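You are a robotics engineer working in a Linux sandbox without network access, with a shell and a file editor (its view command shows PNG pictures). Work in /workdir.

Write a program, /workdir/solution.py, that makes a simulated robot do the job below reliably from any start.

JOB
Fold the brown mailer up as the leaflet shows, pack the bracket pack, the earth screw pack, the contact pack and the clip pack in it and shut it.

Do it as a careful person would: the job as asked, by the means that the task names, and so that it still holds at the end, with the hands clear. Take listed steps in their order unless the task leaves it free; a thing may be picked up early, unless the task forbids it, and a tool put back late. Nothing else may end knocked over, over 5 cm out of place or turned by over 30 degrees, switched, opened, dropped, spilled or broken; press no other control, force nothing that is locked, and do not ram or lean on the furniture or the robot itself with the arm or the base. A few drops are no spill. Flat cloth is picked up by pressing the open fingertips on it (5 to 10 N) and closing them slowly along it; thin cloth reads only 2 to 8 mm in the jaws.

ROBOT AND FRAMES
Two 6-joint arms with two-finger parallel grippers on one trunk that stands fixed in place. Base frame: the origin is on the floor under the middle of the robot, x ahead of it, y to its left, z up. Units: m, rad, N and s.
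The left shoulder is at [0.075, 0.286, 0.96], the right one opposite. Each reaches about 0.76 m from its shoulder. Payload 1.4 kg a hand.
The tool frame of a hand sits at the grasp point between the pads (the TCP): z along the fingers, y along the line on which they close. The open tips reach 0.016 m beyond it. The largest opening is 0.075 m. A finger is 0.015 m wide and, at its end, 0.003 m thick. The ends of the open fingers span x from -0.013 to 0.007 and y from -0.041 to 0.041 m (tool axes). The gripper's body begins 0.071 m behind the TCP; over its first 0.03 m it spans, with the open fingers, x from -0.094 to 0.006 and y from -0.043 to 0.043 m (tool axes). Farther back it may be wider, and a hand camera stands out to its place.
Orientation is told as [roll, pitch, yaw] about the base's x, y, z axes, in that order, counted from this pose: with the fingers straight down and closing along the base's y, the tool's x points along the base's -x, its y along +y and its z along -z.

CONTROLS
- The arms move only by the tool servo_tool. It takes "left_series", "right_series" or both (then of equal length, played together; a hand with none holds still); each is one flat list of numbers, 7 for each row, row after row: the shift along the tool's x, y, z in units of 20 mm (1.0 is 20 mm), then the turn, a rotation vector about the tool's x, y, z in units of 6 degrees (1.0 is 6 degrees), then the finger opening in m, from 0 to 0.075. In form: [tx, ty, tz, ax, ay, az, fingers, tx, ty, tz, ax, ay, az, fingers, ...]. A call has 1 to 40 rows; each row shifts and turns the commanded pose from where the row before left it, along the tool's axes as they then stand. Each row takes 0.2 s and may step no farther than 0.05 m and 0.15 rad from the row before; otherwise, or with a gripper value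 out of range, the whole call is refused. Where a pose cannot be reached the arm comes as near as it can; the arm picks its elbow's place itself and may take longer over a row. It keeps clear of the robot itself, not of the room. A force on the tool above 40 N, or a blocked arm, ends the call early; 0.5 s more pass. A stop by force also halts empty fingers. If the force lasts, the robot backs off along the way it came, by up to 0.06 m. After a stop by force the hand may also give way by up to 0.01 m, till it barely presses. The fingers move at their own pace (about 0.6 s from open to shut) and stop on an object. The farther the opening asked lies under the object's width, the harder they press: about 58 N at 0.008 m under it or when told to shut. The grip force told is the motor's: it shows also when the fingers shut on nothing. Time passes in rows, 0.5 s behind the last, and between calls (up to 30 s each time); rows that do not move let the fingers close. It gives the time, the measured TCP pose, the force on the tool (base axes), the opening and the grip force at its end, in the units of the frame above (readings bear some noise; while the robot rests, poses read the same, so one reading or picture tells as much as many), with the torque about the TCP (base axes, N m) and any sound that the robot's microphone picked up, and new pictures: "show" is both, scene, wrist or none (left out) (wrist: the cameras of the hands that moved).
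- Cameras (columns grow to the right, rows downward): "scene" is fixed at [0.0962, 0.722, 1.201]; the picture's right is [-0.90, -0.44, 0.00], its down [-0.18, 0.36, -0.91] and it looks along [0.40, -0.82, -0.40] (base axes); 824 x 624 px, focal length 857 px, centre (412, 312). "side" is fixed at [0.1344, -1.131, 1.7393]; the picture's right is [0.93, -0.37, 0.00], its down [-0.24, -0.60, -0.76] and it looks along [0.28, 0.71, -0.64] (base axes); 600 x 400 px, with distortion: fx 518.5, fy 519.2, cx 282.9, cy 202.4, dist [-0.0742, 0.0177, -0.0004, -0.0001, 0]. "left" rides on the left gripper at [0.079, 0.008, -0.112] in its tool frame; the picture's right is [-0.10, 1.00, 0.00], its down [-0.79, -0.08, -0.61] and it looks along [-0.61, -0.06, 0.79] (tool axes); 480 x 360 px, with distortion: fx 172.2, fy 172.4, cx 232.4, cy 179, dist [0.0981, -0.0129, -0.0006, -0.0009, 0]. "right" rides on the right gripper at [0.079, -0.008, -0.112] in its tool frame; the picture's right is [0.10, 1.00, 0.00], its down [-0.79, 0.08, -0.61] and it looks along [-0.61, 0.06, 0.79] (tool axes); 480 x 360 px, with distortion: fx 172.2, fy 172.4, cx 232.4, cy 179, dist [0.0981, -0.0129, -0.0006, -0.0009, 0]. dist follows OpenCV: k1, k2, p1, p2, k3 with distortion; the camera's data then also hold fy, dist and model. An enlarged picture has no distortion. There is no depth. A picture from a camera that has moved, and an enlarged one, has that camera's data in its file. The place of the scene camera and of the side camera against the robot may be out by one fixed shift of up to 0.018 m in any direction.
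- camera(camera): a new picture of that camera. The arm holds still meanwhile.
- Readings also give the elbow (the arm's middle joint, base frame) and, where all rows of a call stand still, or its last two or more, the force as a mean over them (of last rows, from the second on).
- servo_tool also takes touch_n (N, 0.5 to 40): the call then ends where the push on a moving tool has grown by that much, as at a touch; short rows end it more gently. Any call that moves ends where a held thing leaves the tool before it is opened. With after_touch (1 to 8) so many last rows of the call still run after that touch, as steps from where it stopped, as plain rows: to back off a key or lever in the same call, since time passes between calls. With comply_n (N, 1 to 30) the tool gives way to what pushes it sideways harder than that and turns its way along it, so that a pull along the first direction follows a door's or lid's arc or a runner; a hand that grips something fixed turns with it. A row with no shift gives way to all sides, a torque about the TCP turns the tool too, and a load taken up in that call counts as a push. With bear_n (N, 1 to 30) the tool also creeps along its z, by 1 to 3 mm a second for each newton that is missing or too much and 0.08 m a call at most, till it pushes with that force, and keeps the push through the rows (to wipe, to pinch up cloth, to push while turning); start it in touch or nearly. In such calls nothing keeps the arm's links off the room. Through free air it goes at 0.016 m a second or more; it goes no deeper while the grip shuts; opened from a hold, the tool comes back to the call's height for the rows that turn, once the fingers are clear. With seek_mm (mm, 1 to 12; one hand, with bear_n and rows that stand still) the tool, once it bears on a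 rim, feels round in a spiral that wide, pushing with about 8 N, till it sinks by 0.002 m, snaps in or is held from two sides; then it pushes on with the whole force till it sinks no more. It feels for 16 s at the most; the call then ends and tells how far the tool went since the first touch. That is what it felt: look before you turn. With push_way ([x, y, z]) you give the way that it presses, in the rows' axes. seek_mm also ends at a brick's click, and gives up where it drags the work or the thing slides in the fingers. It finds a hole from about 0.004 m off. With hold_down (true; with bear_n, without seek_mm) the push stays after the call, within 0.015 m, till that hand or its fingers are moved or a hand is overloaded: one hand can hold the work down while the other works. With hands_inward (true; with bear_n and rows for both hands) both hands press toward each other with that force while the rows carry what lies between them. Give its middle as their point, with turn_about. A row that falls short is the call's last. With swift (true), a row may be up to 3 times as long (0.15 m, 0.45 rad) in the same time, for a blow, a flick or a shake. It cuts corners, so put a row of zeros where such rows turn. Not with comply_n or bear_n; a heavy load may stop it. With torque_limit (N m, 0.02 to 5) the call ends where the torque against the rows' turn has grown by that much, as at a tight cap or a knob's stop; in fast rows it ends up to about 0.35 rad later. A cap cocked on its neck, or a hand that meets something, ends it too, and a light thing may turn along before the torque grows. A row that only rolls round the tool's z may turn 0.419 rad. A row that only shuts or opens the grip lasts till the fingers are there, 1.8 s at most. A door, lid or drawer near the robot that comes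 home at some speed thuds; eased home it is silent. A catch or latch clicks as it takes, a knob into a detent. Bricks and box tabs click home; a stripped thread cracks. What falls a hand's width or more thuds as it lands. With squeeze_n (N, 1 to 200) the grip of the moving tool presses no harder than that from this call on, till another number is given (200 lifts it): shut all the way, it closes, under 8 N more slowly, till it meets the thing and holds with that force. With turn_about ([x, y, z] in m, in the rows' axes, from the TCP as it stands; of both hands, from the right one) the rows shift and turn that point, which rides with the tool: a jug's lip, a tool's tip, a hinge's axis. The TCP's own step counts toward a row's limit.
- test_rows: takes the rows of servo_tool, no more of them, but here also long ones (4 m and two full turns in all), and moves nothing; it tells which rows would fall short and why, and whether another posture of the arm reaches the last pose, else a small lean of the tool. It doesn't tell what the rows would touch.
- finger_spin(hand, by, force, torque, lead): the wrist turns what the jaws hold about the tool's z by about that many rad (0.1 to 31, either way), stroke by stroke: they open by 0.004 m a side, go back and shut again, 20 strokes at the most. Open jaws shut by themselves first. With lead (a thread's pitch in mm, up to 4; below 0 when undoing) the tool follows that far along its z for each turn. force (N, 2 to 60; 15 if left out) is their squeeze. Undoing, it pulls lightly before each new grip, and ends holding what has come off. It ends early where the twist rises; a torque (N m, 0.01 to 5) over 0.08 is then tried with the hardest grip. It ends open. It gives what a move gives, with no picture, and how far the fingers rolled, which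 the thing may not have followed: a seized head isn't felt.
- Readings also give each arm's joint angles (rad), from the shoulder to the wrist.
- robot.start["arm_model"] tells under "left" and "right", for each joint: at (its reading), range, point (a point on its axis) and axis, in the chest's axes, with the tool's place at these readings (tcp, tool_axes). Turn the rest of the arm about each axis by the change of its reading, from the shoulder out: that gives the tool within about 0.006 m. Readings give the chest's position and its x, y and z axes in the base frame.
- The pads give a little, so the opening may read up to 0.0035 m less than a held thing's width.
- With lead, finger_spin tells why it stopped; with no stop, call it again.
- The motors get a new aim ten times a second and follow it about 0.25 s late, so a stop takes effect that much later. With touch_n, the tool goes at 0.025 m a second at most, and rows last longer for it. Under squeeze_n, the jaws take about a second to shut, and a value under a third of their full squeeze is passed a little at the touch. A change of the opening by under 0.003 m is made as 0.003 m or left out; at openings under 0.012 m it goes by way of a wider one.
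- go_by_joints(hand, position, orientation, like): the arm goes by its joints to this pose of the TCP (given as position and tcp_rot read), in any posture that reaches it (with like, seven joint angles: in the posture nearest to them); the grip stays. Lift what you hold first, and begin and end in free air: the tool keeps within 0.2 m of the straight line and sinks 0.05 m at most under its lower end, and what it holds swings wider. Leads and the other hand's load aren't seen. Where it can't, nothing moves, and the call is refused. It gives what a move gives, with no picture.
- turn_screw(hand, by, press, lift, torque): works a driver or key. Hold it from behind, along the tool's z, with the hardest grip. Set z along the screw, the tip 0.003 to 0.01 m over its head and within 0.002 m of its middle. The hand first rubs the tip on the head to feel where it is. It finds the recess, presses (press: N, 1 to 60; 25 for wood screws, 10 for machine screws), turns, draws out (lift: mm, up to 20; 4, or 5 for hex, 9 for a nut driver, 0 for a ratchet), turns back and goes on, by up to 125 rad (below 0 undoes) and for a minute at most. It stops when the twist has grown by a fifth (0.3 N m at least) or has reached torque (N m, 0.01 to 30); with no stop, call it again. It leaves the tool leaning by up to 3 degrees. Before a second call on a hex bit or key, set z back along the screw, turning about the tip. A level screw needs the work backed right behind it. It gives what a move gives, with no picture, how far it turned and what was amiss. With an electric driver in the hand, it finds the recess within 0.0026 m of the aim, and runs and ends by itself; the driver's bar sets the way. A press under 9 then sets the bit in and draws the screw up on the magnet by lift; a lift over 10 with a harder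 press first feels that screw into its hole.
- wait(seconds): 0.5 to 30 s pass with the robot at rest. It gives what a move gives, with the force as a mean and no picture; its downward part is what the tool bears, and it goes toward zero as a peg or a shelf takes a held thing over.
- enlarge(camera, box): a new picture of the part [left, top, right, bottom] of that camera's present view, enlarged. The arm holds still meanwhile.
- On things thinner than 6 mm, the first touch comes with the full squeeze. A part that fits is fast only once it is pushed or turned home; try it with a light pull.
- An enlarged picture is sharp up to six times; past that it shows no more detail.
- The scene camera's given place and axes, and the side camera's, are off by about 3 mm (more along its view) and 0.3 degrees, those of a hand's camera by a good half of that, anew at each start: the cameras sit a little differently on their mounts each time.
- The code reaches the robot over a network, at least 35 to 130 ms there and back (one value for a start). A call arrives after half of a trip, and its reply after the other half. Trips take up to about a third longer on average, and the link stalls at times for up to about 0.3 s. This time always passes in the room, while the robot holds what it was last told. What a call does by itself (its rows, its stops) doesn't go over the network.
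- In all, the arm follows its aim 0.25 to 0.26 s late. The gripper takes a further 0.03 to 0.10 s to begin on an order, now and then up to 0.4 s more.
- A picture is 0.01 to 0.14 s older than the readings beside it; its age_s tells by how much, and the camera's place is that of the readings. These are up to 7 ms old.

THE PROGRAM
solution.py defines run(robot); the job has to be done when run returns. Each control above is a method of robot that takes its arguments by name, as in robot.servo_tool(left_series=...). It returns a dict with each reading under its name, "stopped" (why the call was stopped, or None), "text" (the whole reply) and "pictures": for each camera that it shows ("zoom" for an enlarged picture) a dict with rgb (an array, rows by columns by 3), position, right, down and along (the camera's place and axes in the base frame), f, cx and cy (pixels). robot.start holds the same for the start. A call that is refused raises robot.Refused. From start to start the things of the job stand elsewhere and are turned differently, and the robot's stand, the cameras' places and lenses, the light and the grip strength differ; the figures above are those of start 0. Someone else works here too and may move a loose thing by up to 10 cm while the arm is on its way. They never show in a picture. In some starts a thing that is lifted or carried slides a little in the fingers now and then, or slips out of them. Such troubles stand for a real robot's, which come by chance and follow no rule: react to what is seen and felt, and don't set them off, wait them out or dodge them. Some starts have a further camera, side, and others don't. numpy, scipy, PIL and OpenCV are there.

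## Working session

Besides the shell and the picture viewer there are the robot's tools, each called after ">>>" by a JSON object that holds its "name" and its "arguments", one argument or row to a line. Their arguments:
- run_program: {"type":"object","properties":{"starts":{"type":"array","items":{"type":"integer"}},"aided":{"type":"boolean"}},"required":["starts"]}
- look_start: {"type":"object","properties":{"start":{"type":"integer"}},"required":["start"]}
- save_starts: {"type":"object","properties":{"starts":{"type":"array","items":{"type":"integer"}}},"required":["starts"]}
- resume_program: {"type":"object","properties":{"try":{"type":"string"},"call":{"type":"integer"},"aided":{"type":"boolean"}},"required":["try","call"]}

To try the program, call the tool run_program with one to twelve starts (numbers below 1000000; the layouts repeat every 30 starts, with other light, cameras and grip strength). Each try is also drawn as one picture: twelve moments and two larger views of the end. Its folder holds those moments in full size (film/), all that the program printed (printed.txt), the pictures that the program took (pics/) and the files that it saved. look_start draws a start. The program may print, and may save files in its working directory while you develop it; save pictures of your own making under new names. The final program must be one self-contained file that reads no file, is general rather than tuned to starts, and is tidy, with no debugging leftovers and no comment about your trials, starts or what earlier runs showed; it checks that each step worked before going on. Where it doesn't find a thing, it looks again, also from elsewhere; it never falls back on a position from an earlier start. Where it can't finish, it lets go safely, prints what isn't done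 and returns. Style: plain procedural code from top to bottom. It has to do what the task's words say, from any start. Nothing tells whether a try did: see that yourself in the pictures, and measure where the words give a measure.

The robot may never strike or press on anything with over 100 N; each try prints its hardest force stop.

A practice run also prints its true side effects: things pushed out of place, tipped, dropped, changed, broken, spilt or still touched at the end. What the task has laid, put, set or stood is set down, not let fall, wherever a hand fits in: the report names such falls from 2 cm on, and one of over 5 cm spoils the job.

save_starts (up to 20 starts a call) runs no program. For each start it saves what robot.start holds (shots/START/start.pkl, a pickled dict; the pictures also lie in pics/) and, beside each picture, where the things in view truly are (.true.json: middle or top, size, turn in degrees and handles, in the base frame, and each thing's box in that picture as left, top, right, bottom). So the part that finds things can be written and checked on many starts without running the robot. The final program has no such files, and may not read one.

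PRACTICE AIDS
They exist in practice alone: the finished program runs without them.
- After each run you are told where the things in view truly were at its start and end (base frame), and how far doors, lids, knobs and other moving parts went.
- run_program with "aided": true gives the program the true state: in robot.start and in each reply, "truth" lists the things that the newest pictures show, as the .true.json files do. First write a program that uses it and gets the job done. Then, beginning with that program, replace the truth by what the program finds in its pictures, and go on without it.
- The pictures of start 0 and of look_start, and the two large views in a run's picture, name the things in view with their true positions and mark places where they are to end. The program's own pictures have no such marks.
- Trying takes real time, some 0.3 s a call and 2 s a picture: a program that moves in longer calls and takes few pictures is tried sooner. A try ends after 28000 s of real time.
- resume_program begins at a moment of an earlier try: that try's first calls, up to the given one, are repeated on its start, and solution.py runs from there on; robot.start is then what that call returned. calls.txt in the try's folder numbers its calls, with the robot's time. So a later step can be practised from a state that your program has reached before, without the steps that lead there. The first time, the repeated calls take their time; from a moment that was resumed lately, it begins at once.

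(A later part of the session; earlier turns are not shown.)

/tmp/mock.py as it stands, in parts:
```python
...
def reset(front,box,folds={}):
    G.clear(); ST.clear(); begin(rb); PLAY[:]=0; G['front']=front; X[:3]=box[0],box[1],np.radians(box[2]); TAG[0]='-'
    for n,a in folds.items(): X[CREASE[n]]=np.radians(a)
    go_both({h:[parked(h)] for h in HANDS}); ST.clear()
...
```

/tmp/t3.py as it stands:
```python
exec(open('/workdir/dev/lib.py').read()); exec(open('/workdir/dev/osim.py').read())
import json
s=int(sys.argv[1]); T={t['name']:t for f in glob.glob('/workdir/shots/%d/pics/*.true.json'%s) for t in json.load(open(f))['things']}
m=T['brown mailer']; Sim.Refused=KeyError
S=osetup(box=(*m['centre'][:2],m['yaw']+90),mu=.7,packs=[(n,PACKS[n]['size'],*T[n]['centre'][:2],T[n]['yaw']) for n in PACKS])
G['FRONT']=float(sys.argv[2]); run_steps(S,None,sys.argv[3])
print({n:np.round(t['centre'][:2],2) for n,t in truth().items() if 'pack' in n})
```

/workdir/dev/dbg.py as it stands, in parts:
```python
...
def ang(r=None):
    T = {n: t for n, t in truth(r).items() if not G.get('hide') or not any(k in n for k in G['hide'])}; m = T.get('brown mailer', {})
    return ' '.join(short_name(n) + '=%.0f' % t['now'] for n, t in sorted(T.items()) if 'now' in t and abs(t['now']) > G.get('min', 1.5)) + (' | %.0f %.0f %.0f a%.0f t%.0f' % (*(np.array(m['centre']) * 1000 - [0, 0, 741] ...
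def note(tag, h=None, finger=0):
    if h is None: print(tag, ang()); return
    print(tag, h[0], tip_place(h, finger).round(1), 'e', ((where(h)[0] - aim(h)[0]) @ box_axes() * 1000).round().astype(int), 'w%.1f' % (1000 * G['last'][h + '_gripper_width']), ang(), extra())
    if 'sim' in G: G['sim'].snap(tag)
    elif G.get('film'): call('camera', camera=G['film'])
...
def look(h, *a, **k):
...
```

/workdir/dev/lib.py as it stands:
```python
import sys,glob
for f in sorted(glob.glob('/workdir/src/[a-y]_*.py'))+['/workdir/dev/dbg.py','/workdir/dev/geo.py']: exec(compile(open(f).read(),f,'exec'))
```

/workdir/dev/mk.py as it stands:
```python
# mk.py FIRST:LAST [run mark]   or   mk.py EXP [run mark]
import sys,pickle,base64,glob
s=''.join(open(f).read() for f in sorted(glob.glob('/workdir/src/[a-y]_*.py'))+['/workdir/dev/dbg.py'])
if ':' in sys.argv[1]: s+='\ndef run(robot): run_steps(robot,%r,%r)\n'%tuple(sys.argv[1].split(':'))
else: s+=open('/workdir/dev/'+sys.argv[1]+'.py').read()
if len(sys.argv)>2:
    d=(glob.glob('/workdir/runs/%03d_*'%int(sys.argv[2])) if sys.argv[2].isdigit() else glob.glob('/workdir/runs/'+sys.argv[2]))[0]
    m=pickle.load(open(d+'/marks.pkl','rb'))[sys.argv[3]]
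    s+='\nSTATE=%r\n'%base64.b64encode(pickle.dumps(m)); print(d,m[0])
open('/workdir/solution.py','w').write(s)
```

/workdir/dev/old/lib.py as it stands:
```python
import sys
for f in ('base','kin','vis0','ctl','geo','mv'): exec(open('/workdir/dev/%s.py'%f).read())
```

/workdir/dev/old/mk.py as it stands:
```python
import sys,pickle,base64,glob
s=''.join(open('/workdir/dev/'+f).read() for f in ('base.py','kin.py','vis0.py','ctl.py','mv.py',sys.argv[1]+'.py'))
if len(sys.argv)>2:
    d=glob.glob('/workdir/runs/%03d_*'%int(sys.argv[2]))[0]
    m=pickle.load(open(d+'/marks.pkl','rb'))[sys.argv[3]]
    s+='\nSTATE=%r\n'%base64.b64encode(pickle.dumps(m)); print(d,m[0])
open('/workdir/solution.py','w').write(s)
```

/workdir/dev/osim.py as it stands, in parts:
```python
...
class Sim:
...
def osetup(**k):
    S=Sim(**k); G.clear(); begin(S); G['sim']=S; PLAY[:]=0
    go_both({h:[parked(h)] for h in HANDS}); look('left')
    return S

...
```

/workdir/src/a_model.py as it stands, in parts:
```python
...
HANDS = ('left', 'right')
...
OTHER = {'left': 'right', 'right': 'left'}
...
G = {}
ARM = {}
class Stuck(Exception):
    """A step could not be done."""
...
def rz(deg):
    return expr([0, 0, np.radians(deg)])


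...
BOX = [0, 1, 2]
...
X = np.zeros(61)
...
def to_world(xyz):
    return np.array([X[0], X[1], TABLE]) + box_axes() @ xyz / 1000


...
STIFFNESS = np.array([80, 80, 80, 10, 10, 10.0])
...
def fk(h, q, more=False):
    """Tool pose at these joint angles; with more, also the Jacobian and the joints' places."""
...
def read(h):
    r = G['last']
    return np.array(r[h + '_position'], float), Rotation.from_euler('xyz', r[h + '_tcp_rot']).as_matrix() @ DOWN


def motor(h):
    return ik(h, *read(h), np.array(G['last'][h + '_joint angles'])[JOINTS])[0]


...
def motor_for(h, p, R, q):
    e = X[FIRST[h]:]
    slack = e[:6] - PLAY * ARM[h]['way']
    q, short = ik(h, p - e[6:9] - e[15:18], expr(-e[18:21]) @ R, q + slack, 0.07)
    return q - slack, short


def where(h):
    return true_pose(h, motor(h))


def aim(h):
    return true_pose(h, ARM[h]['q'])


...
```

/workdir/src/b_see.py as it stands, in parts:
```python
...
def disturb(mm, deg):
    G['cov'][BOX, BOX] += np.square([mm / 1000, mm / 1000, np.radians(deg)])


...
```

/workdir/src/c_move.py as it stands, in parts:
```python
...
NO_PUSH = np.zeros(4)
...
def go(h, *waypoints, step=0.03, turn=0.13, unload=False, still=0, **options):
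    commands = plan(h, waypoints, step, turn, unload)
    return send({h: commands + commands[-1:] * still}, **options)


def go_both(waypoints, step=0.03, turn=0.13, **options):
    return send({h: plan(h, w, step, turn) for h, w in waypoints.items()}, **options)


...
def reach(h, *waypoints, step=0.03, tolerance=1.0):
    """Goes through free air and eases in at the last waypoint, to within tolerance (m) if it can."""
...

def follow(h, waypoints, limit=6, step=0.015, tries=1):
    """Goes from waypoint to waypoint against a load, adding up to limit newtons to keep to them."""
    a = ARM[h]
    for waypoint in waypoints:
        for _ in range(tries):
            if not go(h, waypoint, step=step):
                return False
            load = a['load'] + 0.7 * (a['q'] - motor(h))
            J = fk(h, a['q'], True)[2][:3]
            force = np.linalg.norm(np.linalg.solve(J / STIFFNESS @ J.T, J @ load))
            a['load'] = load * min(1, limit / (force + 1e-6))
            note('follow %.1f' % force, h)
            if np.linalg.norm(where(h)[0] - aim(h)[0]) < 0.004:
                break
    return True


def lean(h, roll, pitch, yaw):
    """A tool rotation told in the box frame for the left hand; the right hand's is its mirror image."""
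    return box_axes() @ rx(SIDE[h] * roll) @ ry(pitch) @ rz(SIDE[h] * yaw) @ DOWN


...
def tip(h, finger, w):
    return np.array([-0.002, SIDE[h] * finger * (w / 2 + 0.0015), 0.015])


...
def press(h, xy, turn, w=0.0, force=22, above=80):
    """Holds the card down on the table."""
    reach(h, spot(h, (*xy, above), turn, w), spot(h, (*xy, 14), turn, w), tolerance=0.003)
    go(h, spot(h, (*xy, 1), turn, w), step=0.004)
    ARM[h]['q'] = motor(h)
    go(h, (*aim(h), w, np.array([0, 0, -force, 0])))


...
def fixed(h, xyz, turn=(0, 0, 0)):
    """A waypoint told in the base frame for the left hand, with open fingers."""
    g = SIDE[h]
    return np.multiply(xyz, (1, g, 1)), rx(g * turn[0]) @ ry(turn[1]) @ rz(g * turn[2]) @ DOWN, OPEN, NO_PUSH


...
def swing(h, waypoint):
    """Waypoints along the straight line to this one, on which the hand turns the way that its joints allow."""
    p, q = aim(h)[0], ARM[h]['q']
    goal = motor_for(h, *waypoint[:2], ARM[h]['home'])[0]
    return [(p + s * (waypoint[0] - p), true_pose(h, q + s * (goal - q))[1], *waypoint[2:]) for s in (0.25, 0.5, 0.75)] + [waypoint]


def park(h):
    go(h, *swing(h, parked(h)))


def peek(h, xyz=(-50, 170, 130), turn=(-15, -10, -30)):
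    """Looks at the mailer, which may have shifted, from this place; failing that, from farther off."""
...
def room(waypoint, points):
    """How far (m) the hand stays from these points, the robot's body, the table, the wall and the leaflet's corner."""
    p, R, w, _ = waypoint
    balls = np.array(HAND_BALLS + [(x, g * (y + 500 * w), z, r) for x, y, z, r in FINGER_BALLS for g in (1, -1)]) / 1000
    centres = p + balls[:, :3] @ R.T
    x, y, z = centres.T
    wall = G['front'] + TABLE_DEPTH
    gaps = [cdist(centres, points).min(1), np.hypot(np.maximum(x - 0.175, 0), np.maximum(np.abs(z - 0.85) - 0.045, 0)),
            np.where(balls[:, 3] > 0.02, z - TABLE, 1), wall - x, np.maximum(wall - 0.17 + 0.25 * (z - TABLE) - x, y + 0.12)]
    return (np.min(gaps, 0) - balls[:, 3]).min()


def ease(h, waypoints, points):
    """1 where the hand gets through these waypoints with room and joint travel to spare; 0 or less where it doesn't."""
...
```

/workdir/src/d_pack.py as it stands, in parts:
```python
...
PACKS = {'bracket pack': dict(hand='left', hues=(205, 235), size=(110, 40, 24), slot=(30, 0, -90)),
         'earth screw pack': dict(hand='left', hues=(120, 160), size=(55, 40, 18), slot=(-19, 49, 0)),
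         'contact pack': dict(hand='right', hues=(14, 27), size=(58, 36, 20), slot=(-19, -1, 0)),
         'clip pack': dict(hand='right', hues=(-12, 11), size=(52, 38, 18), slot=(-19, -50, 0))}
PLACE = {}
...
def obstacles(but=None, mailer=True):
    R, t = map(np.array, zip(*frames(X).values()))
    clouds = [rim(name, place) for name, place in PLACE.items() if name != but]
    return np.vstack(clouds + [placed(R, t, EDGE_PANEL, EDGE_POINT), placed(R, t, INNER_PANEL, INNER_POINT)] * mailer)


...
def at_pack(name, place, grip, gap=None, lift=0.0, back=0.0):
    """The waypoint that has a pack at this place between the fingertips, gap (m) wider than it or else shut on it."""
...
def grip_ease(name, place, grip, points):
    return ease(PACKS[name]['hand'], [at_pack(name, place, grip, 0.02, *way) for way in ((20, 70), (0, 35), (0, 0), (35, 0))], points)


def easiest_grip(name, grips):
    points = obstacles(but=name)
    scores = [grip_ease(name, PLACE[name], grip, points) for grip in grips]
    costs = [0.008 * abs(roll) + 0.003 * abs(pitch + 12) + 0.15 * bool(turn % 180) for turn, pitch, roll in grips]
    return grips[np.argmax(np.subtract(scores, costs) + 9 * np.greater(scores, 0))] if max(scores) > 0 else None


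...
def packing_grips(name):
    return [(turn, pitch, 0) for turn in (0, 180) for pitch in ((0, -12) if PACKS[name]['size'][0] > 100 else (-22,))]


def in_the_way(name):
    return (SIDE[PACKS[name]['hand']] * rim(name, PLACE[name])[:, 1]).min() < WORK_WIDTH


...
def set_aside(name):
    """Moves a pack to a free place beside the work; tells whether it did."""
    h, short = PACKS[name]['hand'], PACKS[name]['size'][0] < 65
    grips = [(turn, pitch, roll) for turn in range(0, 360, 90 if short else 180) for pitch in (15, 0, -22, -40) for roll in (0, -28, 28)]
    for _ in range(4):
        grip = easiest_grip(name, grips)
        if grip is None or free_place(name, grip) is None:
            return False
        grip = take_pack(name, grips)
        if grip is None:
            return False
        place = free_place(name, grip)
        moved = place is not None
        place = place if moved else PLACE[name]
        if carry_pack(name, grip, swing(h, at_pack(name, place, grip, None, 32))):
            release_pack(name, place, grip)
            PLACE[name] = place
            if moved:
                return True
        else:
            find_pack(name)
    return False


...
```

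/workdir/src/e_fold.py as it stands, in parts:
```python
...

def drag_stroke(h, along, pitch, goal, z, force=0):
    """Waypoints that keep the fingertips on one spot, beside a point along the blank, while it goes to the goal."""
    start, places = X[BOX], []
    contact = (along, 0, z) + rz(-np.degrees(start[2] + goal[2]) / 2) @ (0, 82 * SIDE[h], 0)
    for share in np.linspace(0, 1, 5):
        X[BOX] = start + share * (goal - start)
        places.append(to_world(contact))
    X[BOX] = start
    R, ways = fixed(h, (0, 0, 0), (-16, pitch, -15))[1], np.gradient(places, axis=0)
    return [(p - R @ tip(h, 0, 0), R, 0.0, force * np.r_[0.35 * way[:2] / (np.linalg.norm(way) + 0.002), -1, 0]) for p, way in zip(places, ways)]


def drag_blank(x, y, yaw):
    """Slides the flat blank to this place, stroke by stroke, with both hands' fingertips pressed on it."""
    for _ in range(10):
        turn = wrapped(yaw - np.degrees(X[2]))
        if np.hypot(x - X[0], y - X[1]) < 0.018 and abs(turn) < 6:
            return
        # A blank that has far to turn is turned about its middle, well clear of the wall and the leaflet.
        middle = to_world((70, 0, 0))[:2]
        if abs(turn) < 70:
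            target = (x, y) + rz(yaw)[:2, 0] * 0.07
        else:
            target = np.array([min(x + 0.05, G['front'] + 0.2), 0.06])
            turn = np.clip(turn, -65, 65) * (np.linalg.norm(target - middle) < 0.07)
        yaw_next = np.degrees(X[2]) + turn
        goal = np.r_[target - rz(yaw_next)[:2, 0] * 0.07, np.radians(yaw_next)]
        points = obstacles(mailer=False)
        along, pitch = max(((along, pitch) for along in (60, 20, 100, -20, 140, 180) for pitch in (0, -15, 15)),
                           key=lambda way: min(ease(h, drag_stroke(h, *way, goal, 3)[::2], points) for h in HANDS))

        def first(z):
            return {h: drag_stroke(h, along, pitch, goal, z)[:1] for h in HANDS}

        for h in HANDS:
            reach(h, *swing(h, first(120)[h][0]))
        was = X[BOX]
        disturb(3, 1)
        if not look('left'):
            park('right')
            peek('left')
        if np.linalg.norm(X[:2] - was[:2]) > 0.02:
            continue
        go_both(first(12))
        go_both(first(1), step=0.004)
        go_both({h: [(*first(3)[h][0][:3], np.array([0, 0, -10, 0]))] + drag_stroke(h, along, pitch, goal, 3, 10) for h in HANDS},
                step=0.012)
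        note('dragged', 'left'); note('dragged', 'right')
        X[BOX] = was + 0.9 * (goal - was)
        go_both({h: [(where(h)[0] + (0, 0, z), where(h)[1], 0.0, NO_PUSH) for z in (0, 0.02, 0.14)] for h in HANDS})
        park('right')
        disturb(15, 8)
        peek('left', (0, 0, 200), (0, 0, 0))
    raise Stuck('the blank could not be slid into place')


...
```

```bash
cd /workdir; python - <<'EOF'
s=open('src/e_fold.py').read()
s=s.replace('''def drag_blank(x, y, yaw):
    """Slides the flat blank to this place, stroke by stroke, with both hands' fingertips pressed on it."""
    for _ in range(10):
''','''def overlook():
    disturb(15, 8)
    for h in HANDS:
        park(OTHER[h])
        reach(h, *swing(h, fixed(h, (0.3, 0.1, 0.97))))
        if look(h, spread=0.15, turn=72):
            return
    raise Stuck('the blank is not seen')


def drag_blank(x, y, yaw):
    """Slides the flat blank to this place, stroke by stroke, with both hands' fingertips pressed on it."""
    for _ in range(10):
        overlook()
''')
s=s.replace('''        if not look('left'):
            park('right')
            peek('left')
        if np.linalg.norm(X[:2] - was[:2]) > 0.02:
            continue
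''','''        if not look('left') or np.linalg.norm(X[:2] - was[:2]) > 0.02:
            continue
''')
s=s.replace('''        park('right')
        disturb(15, 8)
        peek('left', (0, 0, 200), (0, 0, 0))
''','')
open('src/e_fold.py','w').write(s)
EOF
(python /tmp/t3.py 28 0.245 prepare > /tmp/o28.txt 2>&1 &) ; python /tmp/t3.py 11 0.15 prepare 2>&1 | cut -c1-330; sleep 20; cut -c1-330 /tmp/o28.txt
```

```text
  front 0.150
  front 0.150
MARK survey 18 t=47  | 303 -119 0 a-3 t0
bracket pack (180, 0, 28) 1.00 [0. 0. 0.] l [-51.1 483.7  98.6] e [0 0 0] w60.0  | 303 -119 0 a-3 t0  TIGHT l4:0.10 r4:0.10 :: 
lifted l [-80.7 468.   17.6] e [ 0 -1  1] w26.5  | 303 -119 0 a-3 t0  :: l.f+1.0>bp:16 l.f-1.0>bp:13
bracket pack (180, 0, 28) 1.00 [-0.0088 -0.0041 -0.4777] l [-51.2 483.8  98.6] e [0 0 0] w60.0  | 303 -119 0 a-3 t0  TIGHT l4:0.13 :: l.f+1.0>bp:15 l.f-1.0>bp:13
lifted l [-89.2 464.6  16.8] e [0 0 0] w30.0  | 303 -119 0 a-3 t0  :: l.f+1.0>bp:14 l.f-1.0>bp:13
bracket pack (180, 0, 28) 1.00 [-0.0071 -0.0028 -0.4606] l [-59.9 479.3  98.5] e [0 0 0] w60.0  | 303 -119 0 a-3 t0  TIGHT l4:0.15 :: l.f+1.0>bp:14 l.f-1.0>bp:13
lifted l [-96.3 461.6  16.9] e [0 0 0] w29.7  | 303 -119 0 a-3 t0  :: l.f+1.0>bp:14 l.f-1.0>bp:13
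bracket pack (180, 0, 28) 1.00 [-0.0073 -0.0029 -0.3739] l [-66.8 476.   98.5] e [0 0 0] w60.0  | 303 -119 0 a-3 t0  TIGHT l4:0.16 :: l.f+1.0>bp:14 l.f-1.0>bp:13
lifted l [-103.3  458.5   16.7] e [0 0 0] w30.5  | 303 -119 0 a-3 t0  :: l.f+1.0>bp:14 l.f-1.0>bp:13
bracket pack (0, 0, -28) 1.00 [-0.0069 -0.0026 -0.3829] l [-74.4 473.8  98.6] e [0 0 0] w60.0  | 303 -119 0 a-3 t0  :: l.f+1.0>bp:14 l.f-1.0>bp:13
lifted l [-112.7  456.8   17.8] e [-2  0  1] w25.6  | 303 -119 0 a-3 t0  :: l.f+1.0>bp:19 l.f-1.0>bp:24
bracket pack (0, 0, -28) 1.00 [-0.0135 -0.0048  0.4981] l [-81.  470.8  98.6] e [0 0 0] w60.0  | 303 -119 0 a-3 t0  :: l.f+1.0>bp:17 l.f-1.0>bp:20
lifted l [-124.5  451.6   16.8] e [0 0 0] w29.9  | 303 -119 0 a-3 t0  :: l.f+1.0>bp:12 l.f-1.0>bp:16
dragged l [101.8 234.8   3.1] e [0 0 0] w0.0  | 352 9 0 a2 t0  :: l.f+1.0>base:19 l.f+1.0>bp:12 l.f+1.0>lbe:15 l.f-1.0>bw:10 l.f-1.0>base:13 l.f-1.0>bp:15 r.f-1.0>base:22
dragged r [118.7 -62.6   3.6] e [-7 -9  1] w0.0  | 352 9 0 a2 t0  :: 
dragged l [68.2 94.6  3.9] e [-2 -4  1] w0.0  | 356 16 0 a3 t0  :: l.f+1.0>bw:11 l.f+1.0>base:3 l.f+1.0>lbe:4 l.f-1.0>bw:1 l.f-1.0>base:2 r.f-1.0>bw:12 r.f-1.0>base:16
dragged r [60.  73.1  3.5] e [-14  -8   1] w0.0  | 356 16 0 a3 t0  :: 
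MARK prepare 76 t=170  | 356 16 0 a3 t0
The mailer is folded, packed and shut.
{'bracket pack': array([0.2 , 0.33]), 'earth screw pack': array([0.34, 0.33]), 'contact pack': array([ 0.26, -0.52]), 'clip pack': array([ 0.45, -0.34])}
  front 0.245
  front 0.245
MARK survey 18 t=47  | 442 -31 0 a-134 t0
bracket pack (0, -22, 0) 1.00 [0. 0. 0.] l [-119.9 -241.5   97.7] e [0 0 0] w60.0  | 442 -31 0 a-134 t0  TIGHT l4:0.10 r4:0.10 :: 
lifted l [-142.4 -255.5   44. ] e [ 0 -1 -1] w39.9  | 442 -31 0 a-134 t0  :: l.f+1.0>bp:28 l.f+1.1>bp:6 l.f-1.0>bp:27 l.f-1.1>bp:3
down l [-209.  -317.3   12.7] e [0 0 2] w39.9  | 442 -31 0 a-134 t0  TIGHT l3:0.60 :: l.f+1.0>bp:14 l.f+1.1>bp:5 l.f-1.0>bp:14
earth screw pack (0, -22, 0) 1.00 [0. 0. 0.] l [-178.7 -157.5   92.6] e [-1  1  1] w60.0  | 442 -31 0 a-134 t0  TIGHT l3:0.58 :: l.f+1.0>bp:14 l.f-1.0>bp:14
lifted l [-170.7 -133.7   38.6] e [0 0 0] w39.8  | 442 -31 0 a-134 t0  :: l.f+1.0>esp:15 l.f-1.0>esp:15
down l [-350.9 -286.5    6.9] e [0 0 2] w39.8  | 442 -31 0 a-134 t0  :: l.f+1.0>esp:14 l.f-1.0>esp:14
dragged l [-135.2 -121.6    3.9] e [ 1 -3  1] w0.0  | 481 87 0 a-134 t0  :: l.f+1.0>base:19 l.f+1.0>esp:14 l.f-1.0>esp:14
dragged r [-3.9 -1.2  3.6] e [14  5  1] w0.0  | 481 87 0 a-134 t0  :: 
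dragged l [  9.7 -90.    4.2] e [-11   5   1] w0.0  | 466 127 0 a-109 t0  :: l.f+1.0>base:27 r.f-1.0>bw:12 r.f-1.0>lid:22
dragged r [ 80.7 -48.6   3.6] e [ 21 -14   1] w0.0  | 466 127 0 a-109 t0  :: 
dragged l [  0.5 -49.2   4.4] e [-13  21   1] w0.0  | 447 131 0 a-88 t0  SHORT 7 TIGHT r3:0.35 r4:0.07 :: l.f+1.0>base:25 r.f-1.0>lid:24
dragged r [132.9 -25.6   3.7] e [ 15 -29   1] w0.0  | 447 131 0 a-88 t0  :: 
dragged l [-10.5 -26.1   4.4] e [-6 27  1] w0.0  | 425 124 0 a-68 t0  SHORT 6 TIGHT r3:0.35 r4:0.07 :: l.f+1.0>base:24 r.f-1.0>lid:18
dragged r [140.3   4.9   3.7] e [  3 -32   1] w0.0  | 425 124 0 a-68 t0  :: 
dragged l [-14.9  -4.7   4.3] e [ 3 24  1] w0.0  | 405 108 0 a-47 t0  SHORT 44 TIGHT r3:0.35 r4:0.07 :: l.f+1.0>base:31 r.f-1.0>lid:11
dragged r [137.1  31.6   3.7] e [ -6 -30   1] w0.0  | 405 108 0 a-47 t0  :: 
dragged l [21.6 23.4  5.5] e [ 7 12  2] w0.0  | 406 69 0 a-25 t0  SHORT 40 TIGHT r3:0.35 r4:0.07 :: l.f+1.0>base:22
dragged r [146.1  60.3   4.3] e [-26 -31   2] w0.0  | 406 69 0 a-25 t0  :: 
dragged l [22.1 59.   4.3] e [12  7  1] w0.0  | 403 45 0 a-9 t0  :: l.f+1.0>base:27
dragged r [105.   77.8   3.6] e [-18 -12   1] w0.0  | 403 45 0 a-9 t0  :: 
dragged l [45.4 77.6  4.3] e [12  2  1] w0.0  | 402 36 0 a-3 t0  SHORT 24 TIGHT r3:0.49 r4:0.07 :: l.f+1.0>base:16 r.f-1.0>base:14
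dragged r [69.7 82.7  3.6] e [-20  -4   1] w0.0  | 402 36 0 a-3 t0  :: 
dragged l [61.6 80.9  4.3] e [14  0  1] w0.0  | 400 34 0 a-0 t0  TIGHT r3:0.57 r4:0.09 :: l.f+1.0>bw:11 l.f+1.0>base:15 r.f-1.0>bw:7 r.f-1.0>base:13
dragged r [55.3 82.1  3.6] e [-21  -2   1] w0.0  | 400 34 0 a-0 t0  :: 
dragged l [67.7 81.4  4.3] e [14  0  1] w0.0  | 400 33 0 a-0 t0  TIGHT r4:0.13 :: l.f+1.0>bw:11 l.f+1.0>base:9 r.f-1.0>base:11
dragged r [51.3 81.3  3.6] e [-21  -1   1] w0.0  | 400 33 0 a-0 t0  :: 
Stopped: the blank could not be slid into place. Not done: making room
{'bracket pack': array([0.36, 0.34]), 'earth screw pack': array([0.48, 0.42]), 'contact pack': array([ 0.43, -0.36]), 'clip pack': array([ 0.49, -0.54])}
```

```bash
cd /workdir; python - <<'EOF'
s=open('src/e_fold.py').read()
a=s.index('def drag_stroke'); b=s.index('def overlook')
s=s[:a]+'''def drag_stroke(h, contact, goal, z, force=0):
    """Waypoints that keep the shut fingertips on one spot of the blank while it goes to the goal."""
    start, places = X[BOX], []
    for share in np.linspace(0, 1, 5):
        X[BOX] = start + share * (goal - start)
        places.append(to_world((*contact, z)))
    X[BOX] = start
    R, ways = fixed(h, (0, 0, 0), (-6, 0, -15))[1], np.gradient(places, axis=0)
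    return [(p - R @ tip(h, 0, 0), R, 0.0, force * np.r_[0.4 * way[:2] / (np.linalg.norm(way) + 0.001), -1, 0]) for p, way in zip(places, ways)]


def drag_contacts(goal):
    """Two spots of the blank, far apart, that the two hands can follow to the goal; None if there are none."""
    spots = [(x, g * y) for x, y in ((-95, 20), (-95, 80), (-30, 140), (30, 140), (0, 200), (95, 80), (150, 60), (210, 60), (270, 50)) for g in (1, -1)]
    points, options = obstacles(mailer=False), {h: [] for h in HANDS}
    for h in HANDS:
        for contact in spots:
            stroke = drag_stroke(h, contact, goal, 3)[::2]
            path = np.array([waypoint[0] for waypoint in stroke])
            if path[:, 0].min() > G['front'] + 0.03:
                options[h].append((ease(h, stroke, points), contact, path[:, 1]))
    pairs = [(min(a[0], b[0], 0.6) + np.linalg.norm(np.subtract(a[1], b[1])) / 1000, a[1], b[1]) for a in options['left'] for b in options['right']
             if min(a[0], b[0]) > 0 and (a[2] - b[2]).min() > 0.17 and np.linalg.norm(np.subtract(a[1], b[1])) > 240]
    return dict(zip(HANDS, max(pairs)[1:])) if pairs else None


'''+s[b:]
a=s.index('        yaw_next = np.degrees(X[2]) + turn'); b=s.index("    raise Stuck('the blank could not be slid")
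s=s[:a]+'''        for share in (1, 0.7, 0.45, 0.25):
            yaw_next = np.degrees(X[2]) + share * turn
            goal = np.r_[middle + share * (target - middle) - rz(yaw_next)[:2, 0] * 0.07, np.radians(yaw_next)]
            contacts = drag_contacts(goal)
            if contacts:
                break
        else:
            break
        print(share, contacts)  # dev
        for h in HANDS:
            reach(h, *swing(h, drag_stroke(h, contacts[h], goal, 120)[0]))
        was = X[BOX]
        disturb(3, 1)
        if not look('left') or np.linalg.norm(X[:2] - was[:2]) > 0.02:
            continue
        for z, step in ((12, 0.03), (1, 0.004)):
            go_both({h: drag_stroke(h, contacts[h], goal, z)[:1] for h in HANDS}, step=step)
        strokes = {h: drag_stroke(h, contacts[h], goal, 3, 8) for h in HANDS}
        go_both({h: [(*strokes[h][0][:3], np.array([0, 0, -8, 0]))] + strokes[h] for h in HANDS}, step=0.012)
        note('dragged', 'left'); note('dragged', 'right')
        for _ in range(2):
            for h in HANDS:
                take_up(h, 5)
            go_both({h: strokes[h][-1:] for h in HANDS})
        note('dragged', 'left'); note('dragged', 'right')
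        X[BOX] = was + 0.9 * (goal - was)
        for h in HANDS:
            ARM[h].update(q=motor(h), load=np.zeros(6))
        go_both({h: [(aim(h)[0] + (0, 0, z), aim(h)[1], 0.0, NO_PUSH) for z in (0, 0.02, 0.14)] for h in HANDS})
'''+s[b:]
open('src/e_fold.py','w').write(s)
s=open('src/c_move.py').read()
a=s.index('def follow'); b=s.index('def lean')
s=s[:a]+'''def take_up(h, limit):
    """Aims the joints farther by what they have fallen behind under a load, adding up to limit newtons in all."""
    a = ARM[h]
    load = a['load'] + 0.7 * (a['q'] - motor(h))
    J = fk(h, a['q'], True)[2][:3]
    force = np.linalg.norm(np.linalg.solve(J / STIFFNESS @ J.T, J @ load))
    a['load'] = load * min(1, limit / (force + 1e-6))
    G['force'] = force  # dev


def follow(h, waypoints, limit=6, step=0.015, tries=1):
    """Goes from waypoint to waypoint against a load, adding up to limit newtons to keep to them."""
    for waypoint in waypoints:
        for _ in range(tries):
            if not go(h, waypoint, step=step):
                return False
            take_up(h, limit)
            note('follow %.1f' % G['force'], h)
            if np.linalg.norm(where(h)[0] - aim(h)[0]) < 0.004:
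                break
    return True


'''+s[b:]
open('src/c_move.py','w').write(s)
EOF
cat > /tmp/t4.py <<'EOF'
exec(open('/workdir/dev/lib.py').read()); exec(open('/workdir/dev/osim.py').read())
import json
s=int(sys.argv[1]); T={t['name']:t for f in glob.glob('/workdir/shots/%d/pics/*.true.json'%s) for t in json.load(open(f))['things']}
m=T['brown mailer']; Sim.Refused=KeyError
S=osetup(box=(*m['centre'][:2],m['yaw']+90),mu=float(sys.argv[3]))
G['front']=float(sys.argv[2]); PLACE['bracket pack']=np.array([.4,.5,0]); x = max(0.365, G['front'] + 0.16); print(x,ang())
drag_blank(x, 0.02, np.interp(x, (0.365, 0.47), (8, 22)))
EOF
(python /tmp/t4.py 28 0.245 .6 > /tmp/o28.txt 2>&1 &) ; python /tmp/t4.py 11 0.15 .6 2>&1 | cut -c1-230; sleep 15; cut -c1-230 /tmp/o28.txt
```

```text
0.365  | 303 -119 0 a-3 t0
1 {'left': (0, 200), 'right': (0, -200)}
dragged l [ 19.1 343.4   3. ] e [2 5 0] w0.0  | 359 7 0 a6 t0  :: l.f+1.0>liw:11 l.f-1.0>liw:1 r.f+1.0>riw:2 r.f-1.0>riw:11
dragged r [85.9 64.1  2.8] e [-6 -9  0] w0.0  | 359 7 0 a6 t0  :: 
dragged l [ 18.7 344.    3. ] e [2 5 0] w0.0  | 359 8 0 a6 t0  :: l.f+1.0>liw:8 l.f-1.0>liw:1 r.f+1.0>riw:2 r.f-1.0>riw:8
dragged r [87.7 60.6  2.8] e [-5 -6  0] w0.0  | 359 8 0 a6 t0  :: 
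0.405  | 442 -31 0 a-134 t0
1 {'left': (-95, -80), 'right': (210, 60)}
dragged l [-230.3 -141.7    3.2] e [ 2 -1  0] w0.0  | 486 96 0 a-134 t0  :: r.f-1.0>lid:16
dragged r [73.6 -0.3  3.2] e [1 1 0] w0.0  | 486 96 0 a-134 t0  :: 
dragged l [-231.1 -142.     3.2] e [ 1 -1  0] w0.0  | 486 96 0 a-134 t0  :: l.f+1.0>fw:8 r.f-1.0>lid:8
dragged r [73.   0.   3.2] e [0 1 0] w0.0  | 486 96 0 a-134 t0  :: 
1 {'left': (-95, -80), 'right': (210, -60)}
dragged l [  55.7 -188.2    3.1] e [-2  0  0] w0.0  | 432 127 0 a-79 t0  TIGHT l4:0.12 :: l.f+1.0>rfe:13 r.f-1.0>lid:15
dragged r [165.1 -96.5   3.3] e [-3  0  0] w0.0  | 432 127 0 a-79 t0  :: 
dragged l [  57.1 -188.5    3.1] e [0 0 0] w0.0  | 432 127 0 a-79 t0  :: l.f+1.0>rfe:9 r.f-1.0>lid:8
dragged r [164.9 -96.7   3.3] e [-3  0  0] w0.0  | 432 127 0 a-79 t0  :: 
1 {'left': (-95, 80), 'right': (95, -80)}
dragged l [ -77.1 -107.9    3.2] e [-3  7  0] w0.0  | 381 88 0 a-30 t0  :: l.f+1.0>rfe:9 r.f-1.0>lid:8
dragged r [151.5   9.    3.3] e [1 1 0] w0.0  | 381 88 0 a-30 t0  :: 
dragged l [ -76.3 -109.5    3.1] e [-2  5  0] w0.0  | 381 88 0 a-30 t0  :: l.f+1.0>fw:10 r.f-1.0>bw:9
dragged r [151.5   8.8   3.3] e [1 2 0] w0.0  | 381 88 0 a-30 t0  :: 
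1 {'left': (0, 200), 'right': (30, -140)}
dragged l [-83.7  94.9   3. ] e [-1 -4  0] w0.0  | 394 27 0 a8 t0  SHORT 2 TIGHT r3:0.49 r4:0.07 :: l.f+1.0>fw:10 l.f-1.0>liw:0 r.f-1.0>bw:9
dragged r [165.7 129.    3.1] e [-6 -1  0] w0.0  | 394 27 0 a8 t0  :: 
dragged l [-84.3  94.2   3. ] e [-2 -4  0] w0.0  | 394 27 0 a8 t0  :: l.f+1.0>liw:9 r.f-1.0>row:8
dragged r [167.  128.7   3.2] e [-5  0  0] w0.0  | 394 27 0 a8 t0  :: 
```

```bash
cd /workdir; python - <<'EOF'
s=open('src/e_fold.py').read()
s=s.replace('''        for _ in range(2):
            for h in HANDS:
                take_up(h, 5)
            go_both({h: strokes[h][-1:] for h in HANDS})
        note('dragged', 'left'); note('dragged', 'right')
''','')
s=s.replace('''        strokes = {h: drag_stroke(h, contacts[h], goal, 3, 8) for h in HANDS}
        go_both({h: [(*strokes[h][0][:3], np.array([0, 0, -8, 0]))] + strokes[h] for h in HANDS}, step=0.012)
''','''        strokes = {h: drag_stroke(h, contacts[h], goal, 3, 8) for h in HANDS}
        go_both({h: [(*stroke[0][:3], np.array([0, 0, -8, 0]))] + stroke for h, stroke in strokes.items()}, step=0.012)
''')
s=s.replace("ARM[h].update(q=motor(h), load=np.zeros(6))\n        go_both","ARM[h]['q'] = motor(h)\n        go_both")
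open('src/e_fold.py','w').write(s)
EOF
cat > /tmp/g1.py <<'EOF'
exec(open('/tmp/mock.py').read())
import json
FR={**{s:.15 for s in (3,11,15,17,26)},**{s:.30 for s in (0,10,12,22,29)}}
for s in range(30):
    T={t['name']:t for f in glob.glob('/workdir/shots/%d/pics/*.true.json'%s) for t in json.load(open(f))['things']}
    m=T['brown mailer']; fr=FR.get(s,.24); reset(fr,(*m['centre'][:2],m['yaw']+90)); PLACE.clear()
    for n in PACKS:
        if n in T: PLACE[n]=np.array([*T[n]['centre'][:2],T[n]['yaw']])
    out=[]
    for n in PLACE:
        pts=obstacles(but=n); short=PACKS[n]['size'][0]<65
        pk=max(grip_ease(n,PLACE[n],g,pts) for g in packing_grips(n))
        if pk<.5 or in_the_way(n):
            gs=[(t,p,0) for t in range(0,360,90 if short else 180) for p in (30,15,0,-22,-40)]
            a=max((grip_ease(n,PLACE[n],g,pts),g) for g in gs)
            b=max((grip_ease(n,PLACE[n],g,pts),g) for g in [(t,p,r) for t,p,_ in gs for r in (-12,12)])
            if a[0]<.6 or pk<.3: out.append('%s %s way%d pk%.1f | %.1f %s | %.1f %s'%(n[:5],PLACE[n].round(2),in_the_way(n),pk,*a,*b))
    for o in out: print(s,o)
EOF
python /tmp/g1.py
```

```text
0 conta [   0.56   -0.54 -111.  ] way0 pk-1.2 | 1.0 (90, -22, 0) | 1.0 (180, 30, -12)
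2 conta [  0.34  -0.46 -12.  ] way0 pk0.1 | 1.0 (270, 30, 0) | 1.0 (270, 30, 12)
3 conta [   0.26   -0.18 -178.  ] way1 pk-2.0 | 1.0 (270, 30, 0) | 1.0 (270, 15, 12)
3 clip  [  0.28  -0.32 -35.  ] way1 pk-2.0 | 1.0 (90, 30, 0) | 1.0 (90, 30, -12)
4 earth [  0.28   0.24 175.  ] way1 pk-2.0 | 1.0 (180, 15, 0) | 1.0 (270, 0, 12)
4 conta [ 0.29 -0.37 25.  ] way0 pk-2.0 | 1.0 (270, 15, 0) | 1.0 (270, 30, 12)
6 clip  [ 0.29 -0.29  5.  ] way1 pk-2.0 | 1.0 (270, 15, 0) | 1.0 (270, 30, 12)
9 clip  [ 0.32 -0.22 24.  ] way1 pk-0.9 | 1.0 (270, 30, 0) | 1.0 (270, 30, 12)
11 brack [  0.25   0.36 -67.  ] way1 pk0.3 | 1.0 (0, 30, 0) | 1.0 (0, 15, -12)
12 earth [ 0.34  0.12 23.  ] way1 pk0.2 | 1.0 (270, 0, 0) | 1.0 (270, 15, 12)
13 brack [  0.27   0.36 -37.  ] way0 pk0.2 | 1.0 (0, 30, 0) | 1.0 (0, 30, 12)
14 brack [  0.28   0.22 166.  ] way1 pk-0.7 | 1.0 (180, 15, 0) | 1.0 (180, 15, 12)
15 brack [  0.22   0.45 -86.  ] way0 pk-1.7 | -1.5 (0, 30, 0) | -0.6 (180, -40, 12)
15 clip  [  0.22  -0.31 161.  ] way1 pk-1.3 | 0.9 (180, 30, 0) | 0.7 (180, 30, -12)
16 clip  [  0.32  -0.4  -31.  ] way0 pk-0.3 | 1.0 (270, 30, 0) | 1.0 (270, 30, -12)
17 conta [  0.32  -0.49 -16.  ] way0 pk-2.0 | 1.0 (270, 15, 0) | 1.0 (270, 30, 12)
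19 clip  [   0.3    -0.37 -154.  ] way0 pk-2.0 | 1.0 (180, 15, 0) | 1.0 (180, 30, -12)
21 conta [  0.32  -0.23 158.  ] way1 pk-1.4 | 1.0 (270, 15, 0) | 1.0 (270, 30, -12)
26 conta [  0.31  -0.37 -24.  ] way0 pk-2.0 | 1.0 (270, 30, 0) | 1.0 (270, 30, -12)
26 clip  [  0.33  -0.55 161.  ] way0 pk-1.0 | 1.0 (270, 30, 0) | 1.0 (270, 30, 12)
```

```bash
cd /workdir; ls shots/15/pics; ls shots/11/pics shots/3/pics shots/17/pics shots/26/pics | grep png; cat > /tmp/g2.py <<'EOF'
exec(open('/tmp/mock.py').read())
reset(.15,(.35,0,0)); n='bracket pack'; PLACE[n]=np.array([.22,.45,-86.]); pts=obstacles(but=n)
for t in (0,180):
  for p in (40,30,15,0,-22,-40):
    for r in (0,-12,12):
        ws=[at_pack(n,PLACE[n],(t,p,r),0.02,*way) for way in ((20,70),(0,35),(0,0),(35,0))]
        q=ARM['left']['home']; lo,hi=ARM['left']['range'].T; o=[]
        for w in ws:
            q,sh=motor_for('left',w[0],w[1],q); m=np.minimum(q-lo,hi-q); o.append('%3.0f J%d %.2f %2.0f'%(room(w,pts)*1e3,m.argmin()+1,m.min(),sh*1e3))
        print(t,p,r,' | '.join(o))
EOF
python /tmp/g2.py
```

```text
000_left.json
000_left.png
000_left.true.json
000_right.json
000_right.png
000_right.true.json
000_scene.json
000_scene.png
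000_scene.true.json
000_side.json
000_side.png
000_side.true.json
000_left.png
000_right.png
000_scene.png
000_side.png
000_left.png
000_right.png
000_scene.png
000_side.png
000_left.png
000_right.png
000_scene.png
000_side.png
000_left.png
000_right.png
000_scene.png
000_side.png
0 40 0 -10 J3 0.40  0 | -11 J3 0.32  0 |  -0 J3 0.28  0 | -13 J3 0.28  0
0 40 -12   8 J3 0.57  0 |   1 J3 0.49  0 |  -2 J3 0.44  0 |  -7 J3 0.43  0
0 40 12 -22 J3 0.24  0 | -18 J3 0.15  0 | -13 J3 0.13  0 | -18 J3 0.12  0
0 30 0 -11 J3 0.38  0 | -12 J3 0.28  0 |  -5 J3 0.25  0 | -13 J3 0.27  0
0 30 -12  10 J3 0.58  0 |   2 J3 0.48  0 |  -4 J6 0.42  0 |  -5 J6 0.42  0
0 30 12 -22 J3 0.19  0 | -22 J3 0.09  0 | -16 J3 0.07  0 | -20 J3 0.10  0
0 15 0 -13 J6 0.28  0 | -14 J6 0.23  0 | -13 J6 0.18  0 | -14 J6 0.18  0
0 15 -12  12 J6 0.33  0 |   4 J6 0.28  0 |  -3 J6 0.23  0 |  -3 J6 0.23  0
0 15 12 -22 J6 0.22  0 | -24 J3 0.11  0 | -20 J3 0.09  0 | -22 J6 0.13  0
0 0 0 -14 J6 0.07  7 | -15 J6 0.07  7 | -15 J6 0.07  7 | -15 J6 0.07  7
0 0 -12  14 J6 0.08  0 |   5 J6 0.07  0 |  -3 J6 0.07  1 |  -3 J6 0.07  1
0 0 12 -22 J6 0.07 15 | -24 J6 0.07 14 | -23 J6 0.07 13 | -23 J6 0.07 13
0 -22 0 -16 J6 0.07 35 | -18 J6 0.07 32 | -17 J6 0.07 28 | -17 J6 0.07 28
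0 -22 -12  11 J6 0.07 23 |   3 J6 0.07 22 |  -3 J6 0.07 20 |  -3 J6 0.07 20
0 -22 12 -22 J6 0.07 46 | -24 J6 0.07 41 | -24 J6 0.07 36 | -24 J6 0.07 36
0 -40 0 -21 J6 0.07 55 | -20 J6 0.07 51 | -18 J6 0.07 46 | -18 J6 0.07 46
0 -40 -12   3 J6 0.07 41 |  -1 J6 0.07 39 |  -5 J6 0.07 35 |  -5 J6 0.07 35
0 -40 12 -22 J6 0.07 68 | -24 J6 0.07 62 | -24 J6 0.07 56 | -24 J6 0.07 56
180 40 0 -22 J4 0.17  0 | -22 J4 0.37  0 | -10 J4 0.50  0 | -21 J4 0.41  0
180 40 -12 -24 J4 0.24  0 | -32 J4 0.44  0 | -31 J4 0.58  0 | -23 J4 0.48  0
180 40 12  -6 J4 0.07  1 | -10 J4 0.26  0 |  -7 J4 0.39  0 | -14 J4 0.30  0
180 30 0 -22 J4 0.33  0 | -22 J4 0.54  0 | -12 J4 0.68  0 | -20 J4 0.57  0
180 30 -12 -24 J4 0.42  0 | -24 J4 0.63  0 | -32 J4 0.78  0 | -24 J4 0.66  0
180 30 12  -2 J4 0.21  0 |  -7 J4 0.40  0 | -11 J4 0.54  0 | -12 J4 0.44  0
180 15 0 -21 J4 0.55  0 | -20 J4 0.78  0 | -18 J3 0.81  0 | -20 J4 0.79  0
180 15 -12 -22 J4 0.66  0 | -24 J3 0.75  0 | -24 J3 0.70  0 | -24 J3 0.73  0
180 15 12   4 J4 0.40  0 |  -2 J4 0.61  0 |  -9 J4 0.75  0 |  -9 J4 0.62  0
180 0 0 -17 J4 0.73  0 | -19 J3 0.65  0 | -19 J3 0.60  0 | -19 J3 0.65  0
180 0 -12 -22 J3 0.59  0 | -24 J3 0.49  0 | -24 J3 0.46  0 | -24 J3 0.51  0
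180 0 12  11 J4 0.56  0 |   1 J4 0.79  0 |  -6 J3 0.77  0 |  -6 J4 0.79  0
180 -22 0 -13 J3 0.49  0 | -16 J3 0.39  0 | -17 J3 0.36  0 | -17 J3 0.41  0
180 -22 -12 -22 J3 0.30  0 | -24 J3 0.19  0 | -24 J3 0.18  0 | -22 J3 0.24  0
180 -22 12  14 J4 0.70  0 |   4 J3 0.60  0 |  -3 J3 0.55  0 |  -3 J3 0.60  0
180 -40 0 -13 J3 0.39  0 | -14 J3 0.28  0 | -16 J3 0.23  0 | -16 J3 0.28  0
180 -40 -12 -22 J3 0.19  0 | -24 J3 0.07  1 | -24 J3 0.07  3 | -22 J3 0.10  0
180 -40 12  12 J6 0.54  0 |   5 J3 0.50  0 |  -3 J3 0.44  0 |  -3 J3 0.47  0
```

```bash
cd /workdir; python - <<'EOF'
import cv2,numpy as np,json
ims=[]
for s in (15,11):
    im=cv2.imread('shots/%d/pics/000_side.png'%s); j=json.load(open('shots/%d/pics/000_side.json'%s))
    im=cv2.resize(im,None,fx=2,fy=2,interpolation=cv2.INTER_CUBIC)
    C=np.array([j['right'],j['down'],j['along']]); c=np.array(j['position'])
    K=np.array([[j['f'],0,j['cx']],[0,j.get('fy',j['f']),j['cy']],[0,0,1]])
    def P(p):
        u=cv2.projectPoints(((np.array(p)-c)@C.T)[None],np.zeros(3),np.zeros(3),K,np.array(j['dist']))[0].ravel(); return tuple(int(v*2) for v in u)
    for y in (-.45,-.35,.35,.45):
        for z in (.82,.88): cv2.circle(im,P((.16,y,z)),4,(0,0,255),-1)
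    ims.append(im[:,:800])
cv2.imwrite('/tmp/l.png',np.hstack(ims))
EOF
```

```text
(no output)
```

View /tmp/l.png

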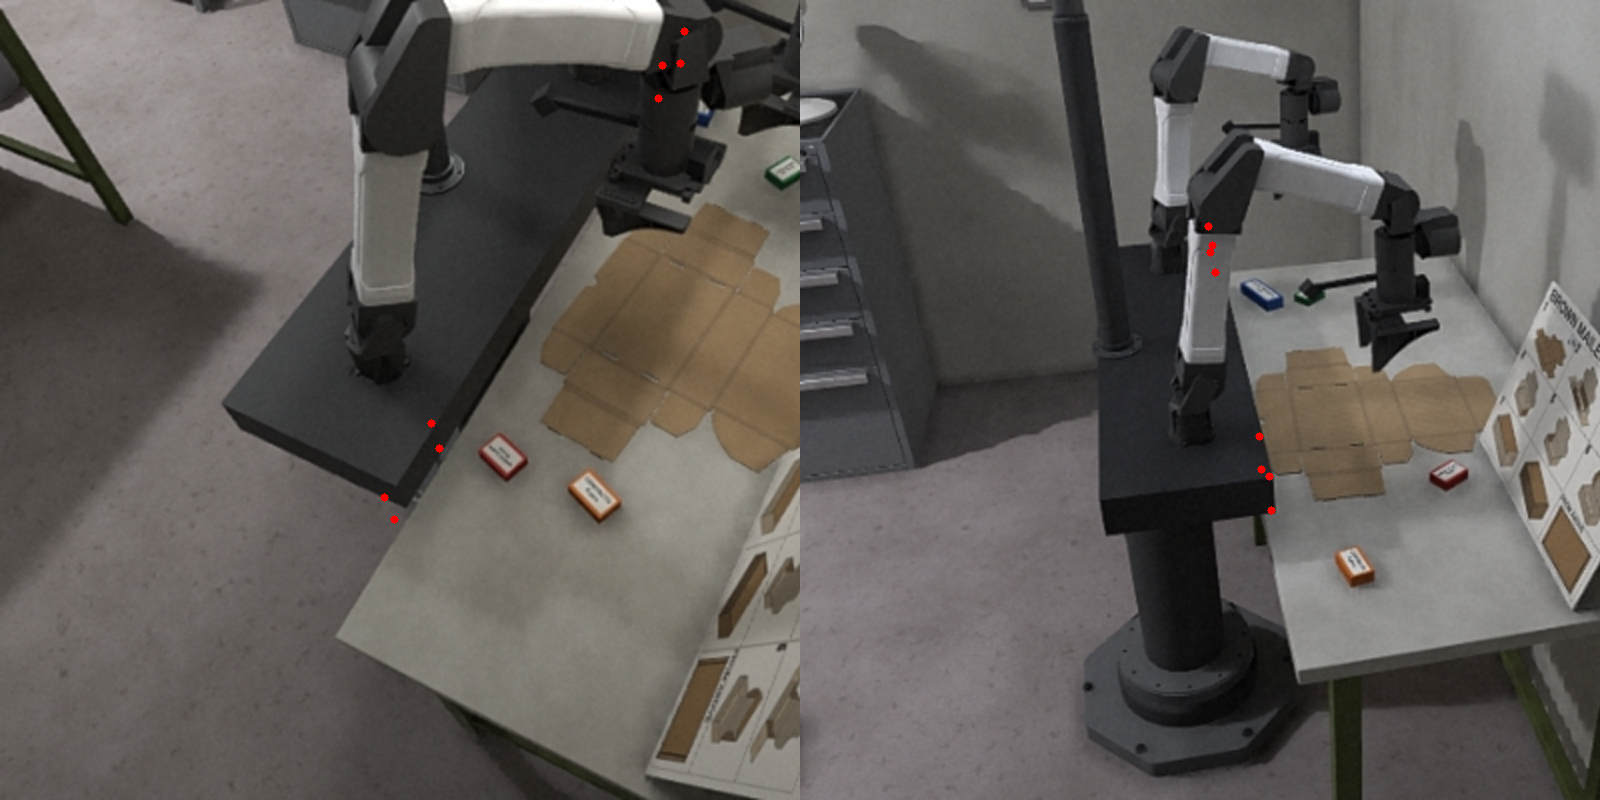

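```bash
cd /workdir; python - <<'EOF'
s=open('src/c_move.py').read()
s=s.replace('''    gaps = [cdist(centres, points).min(1), np.hypot(np.maximum(x - 0.175, 0), np.maximum(np.abs(z - 0.85) - 0.045, 0)),
''','''    gaps = [cdist(centres, points).min(1), np.linalg.norm(np.maximum([x - 0.17, np.abs(y) - 0.46, np.abs(z - 0.85) - 0.04], 0), axis=0),
''')
open('src/c_move.py','w').write(s)
s=open('src/d_pack.py').read()
s=s.replace("for pitch in (15, 0, -22, -40) for roll in (0, -28, 28)]","for pitch in (30, 15, 0, -22, -40) for roll in (0, -12, 12)]")
s=s.replace("costs = [0.008 * abs(roll)","costs = [0.025 * abs(roll)")
open('src/d_pack.py','w').write(s)
EOF
python /tmp/g1.py | grep -E "^(15|11|13|14) "; python dev/mk.py :fold_front_wall
```

```text
11 brack [  0.25   0.36 -67.  ] way1 pk0.3 | 1.0 (0, 30, 0) | 1.0 (0, 15, -12)
14 brack [  0.28   0.22 166.  ] way1 pk-0.3 | 1.0 (180, 15, 0) | 1.0 (180, 15, 12)
15 brack [  0.22   0.45 -86.  ] way0 pk-0.9 | 0.1 (180, 30, 0) | 0.3 (180, 15, 12)
15 clip  [  0.22  -0.31 161.  ] way1 pk-2.0 | 0.9 (180, 30, 0) | 1.0 (180, 30, 12)
```

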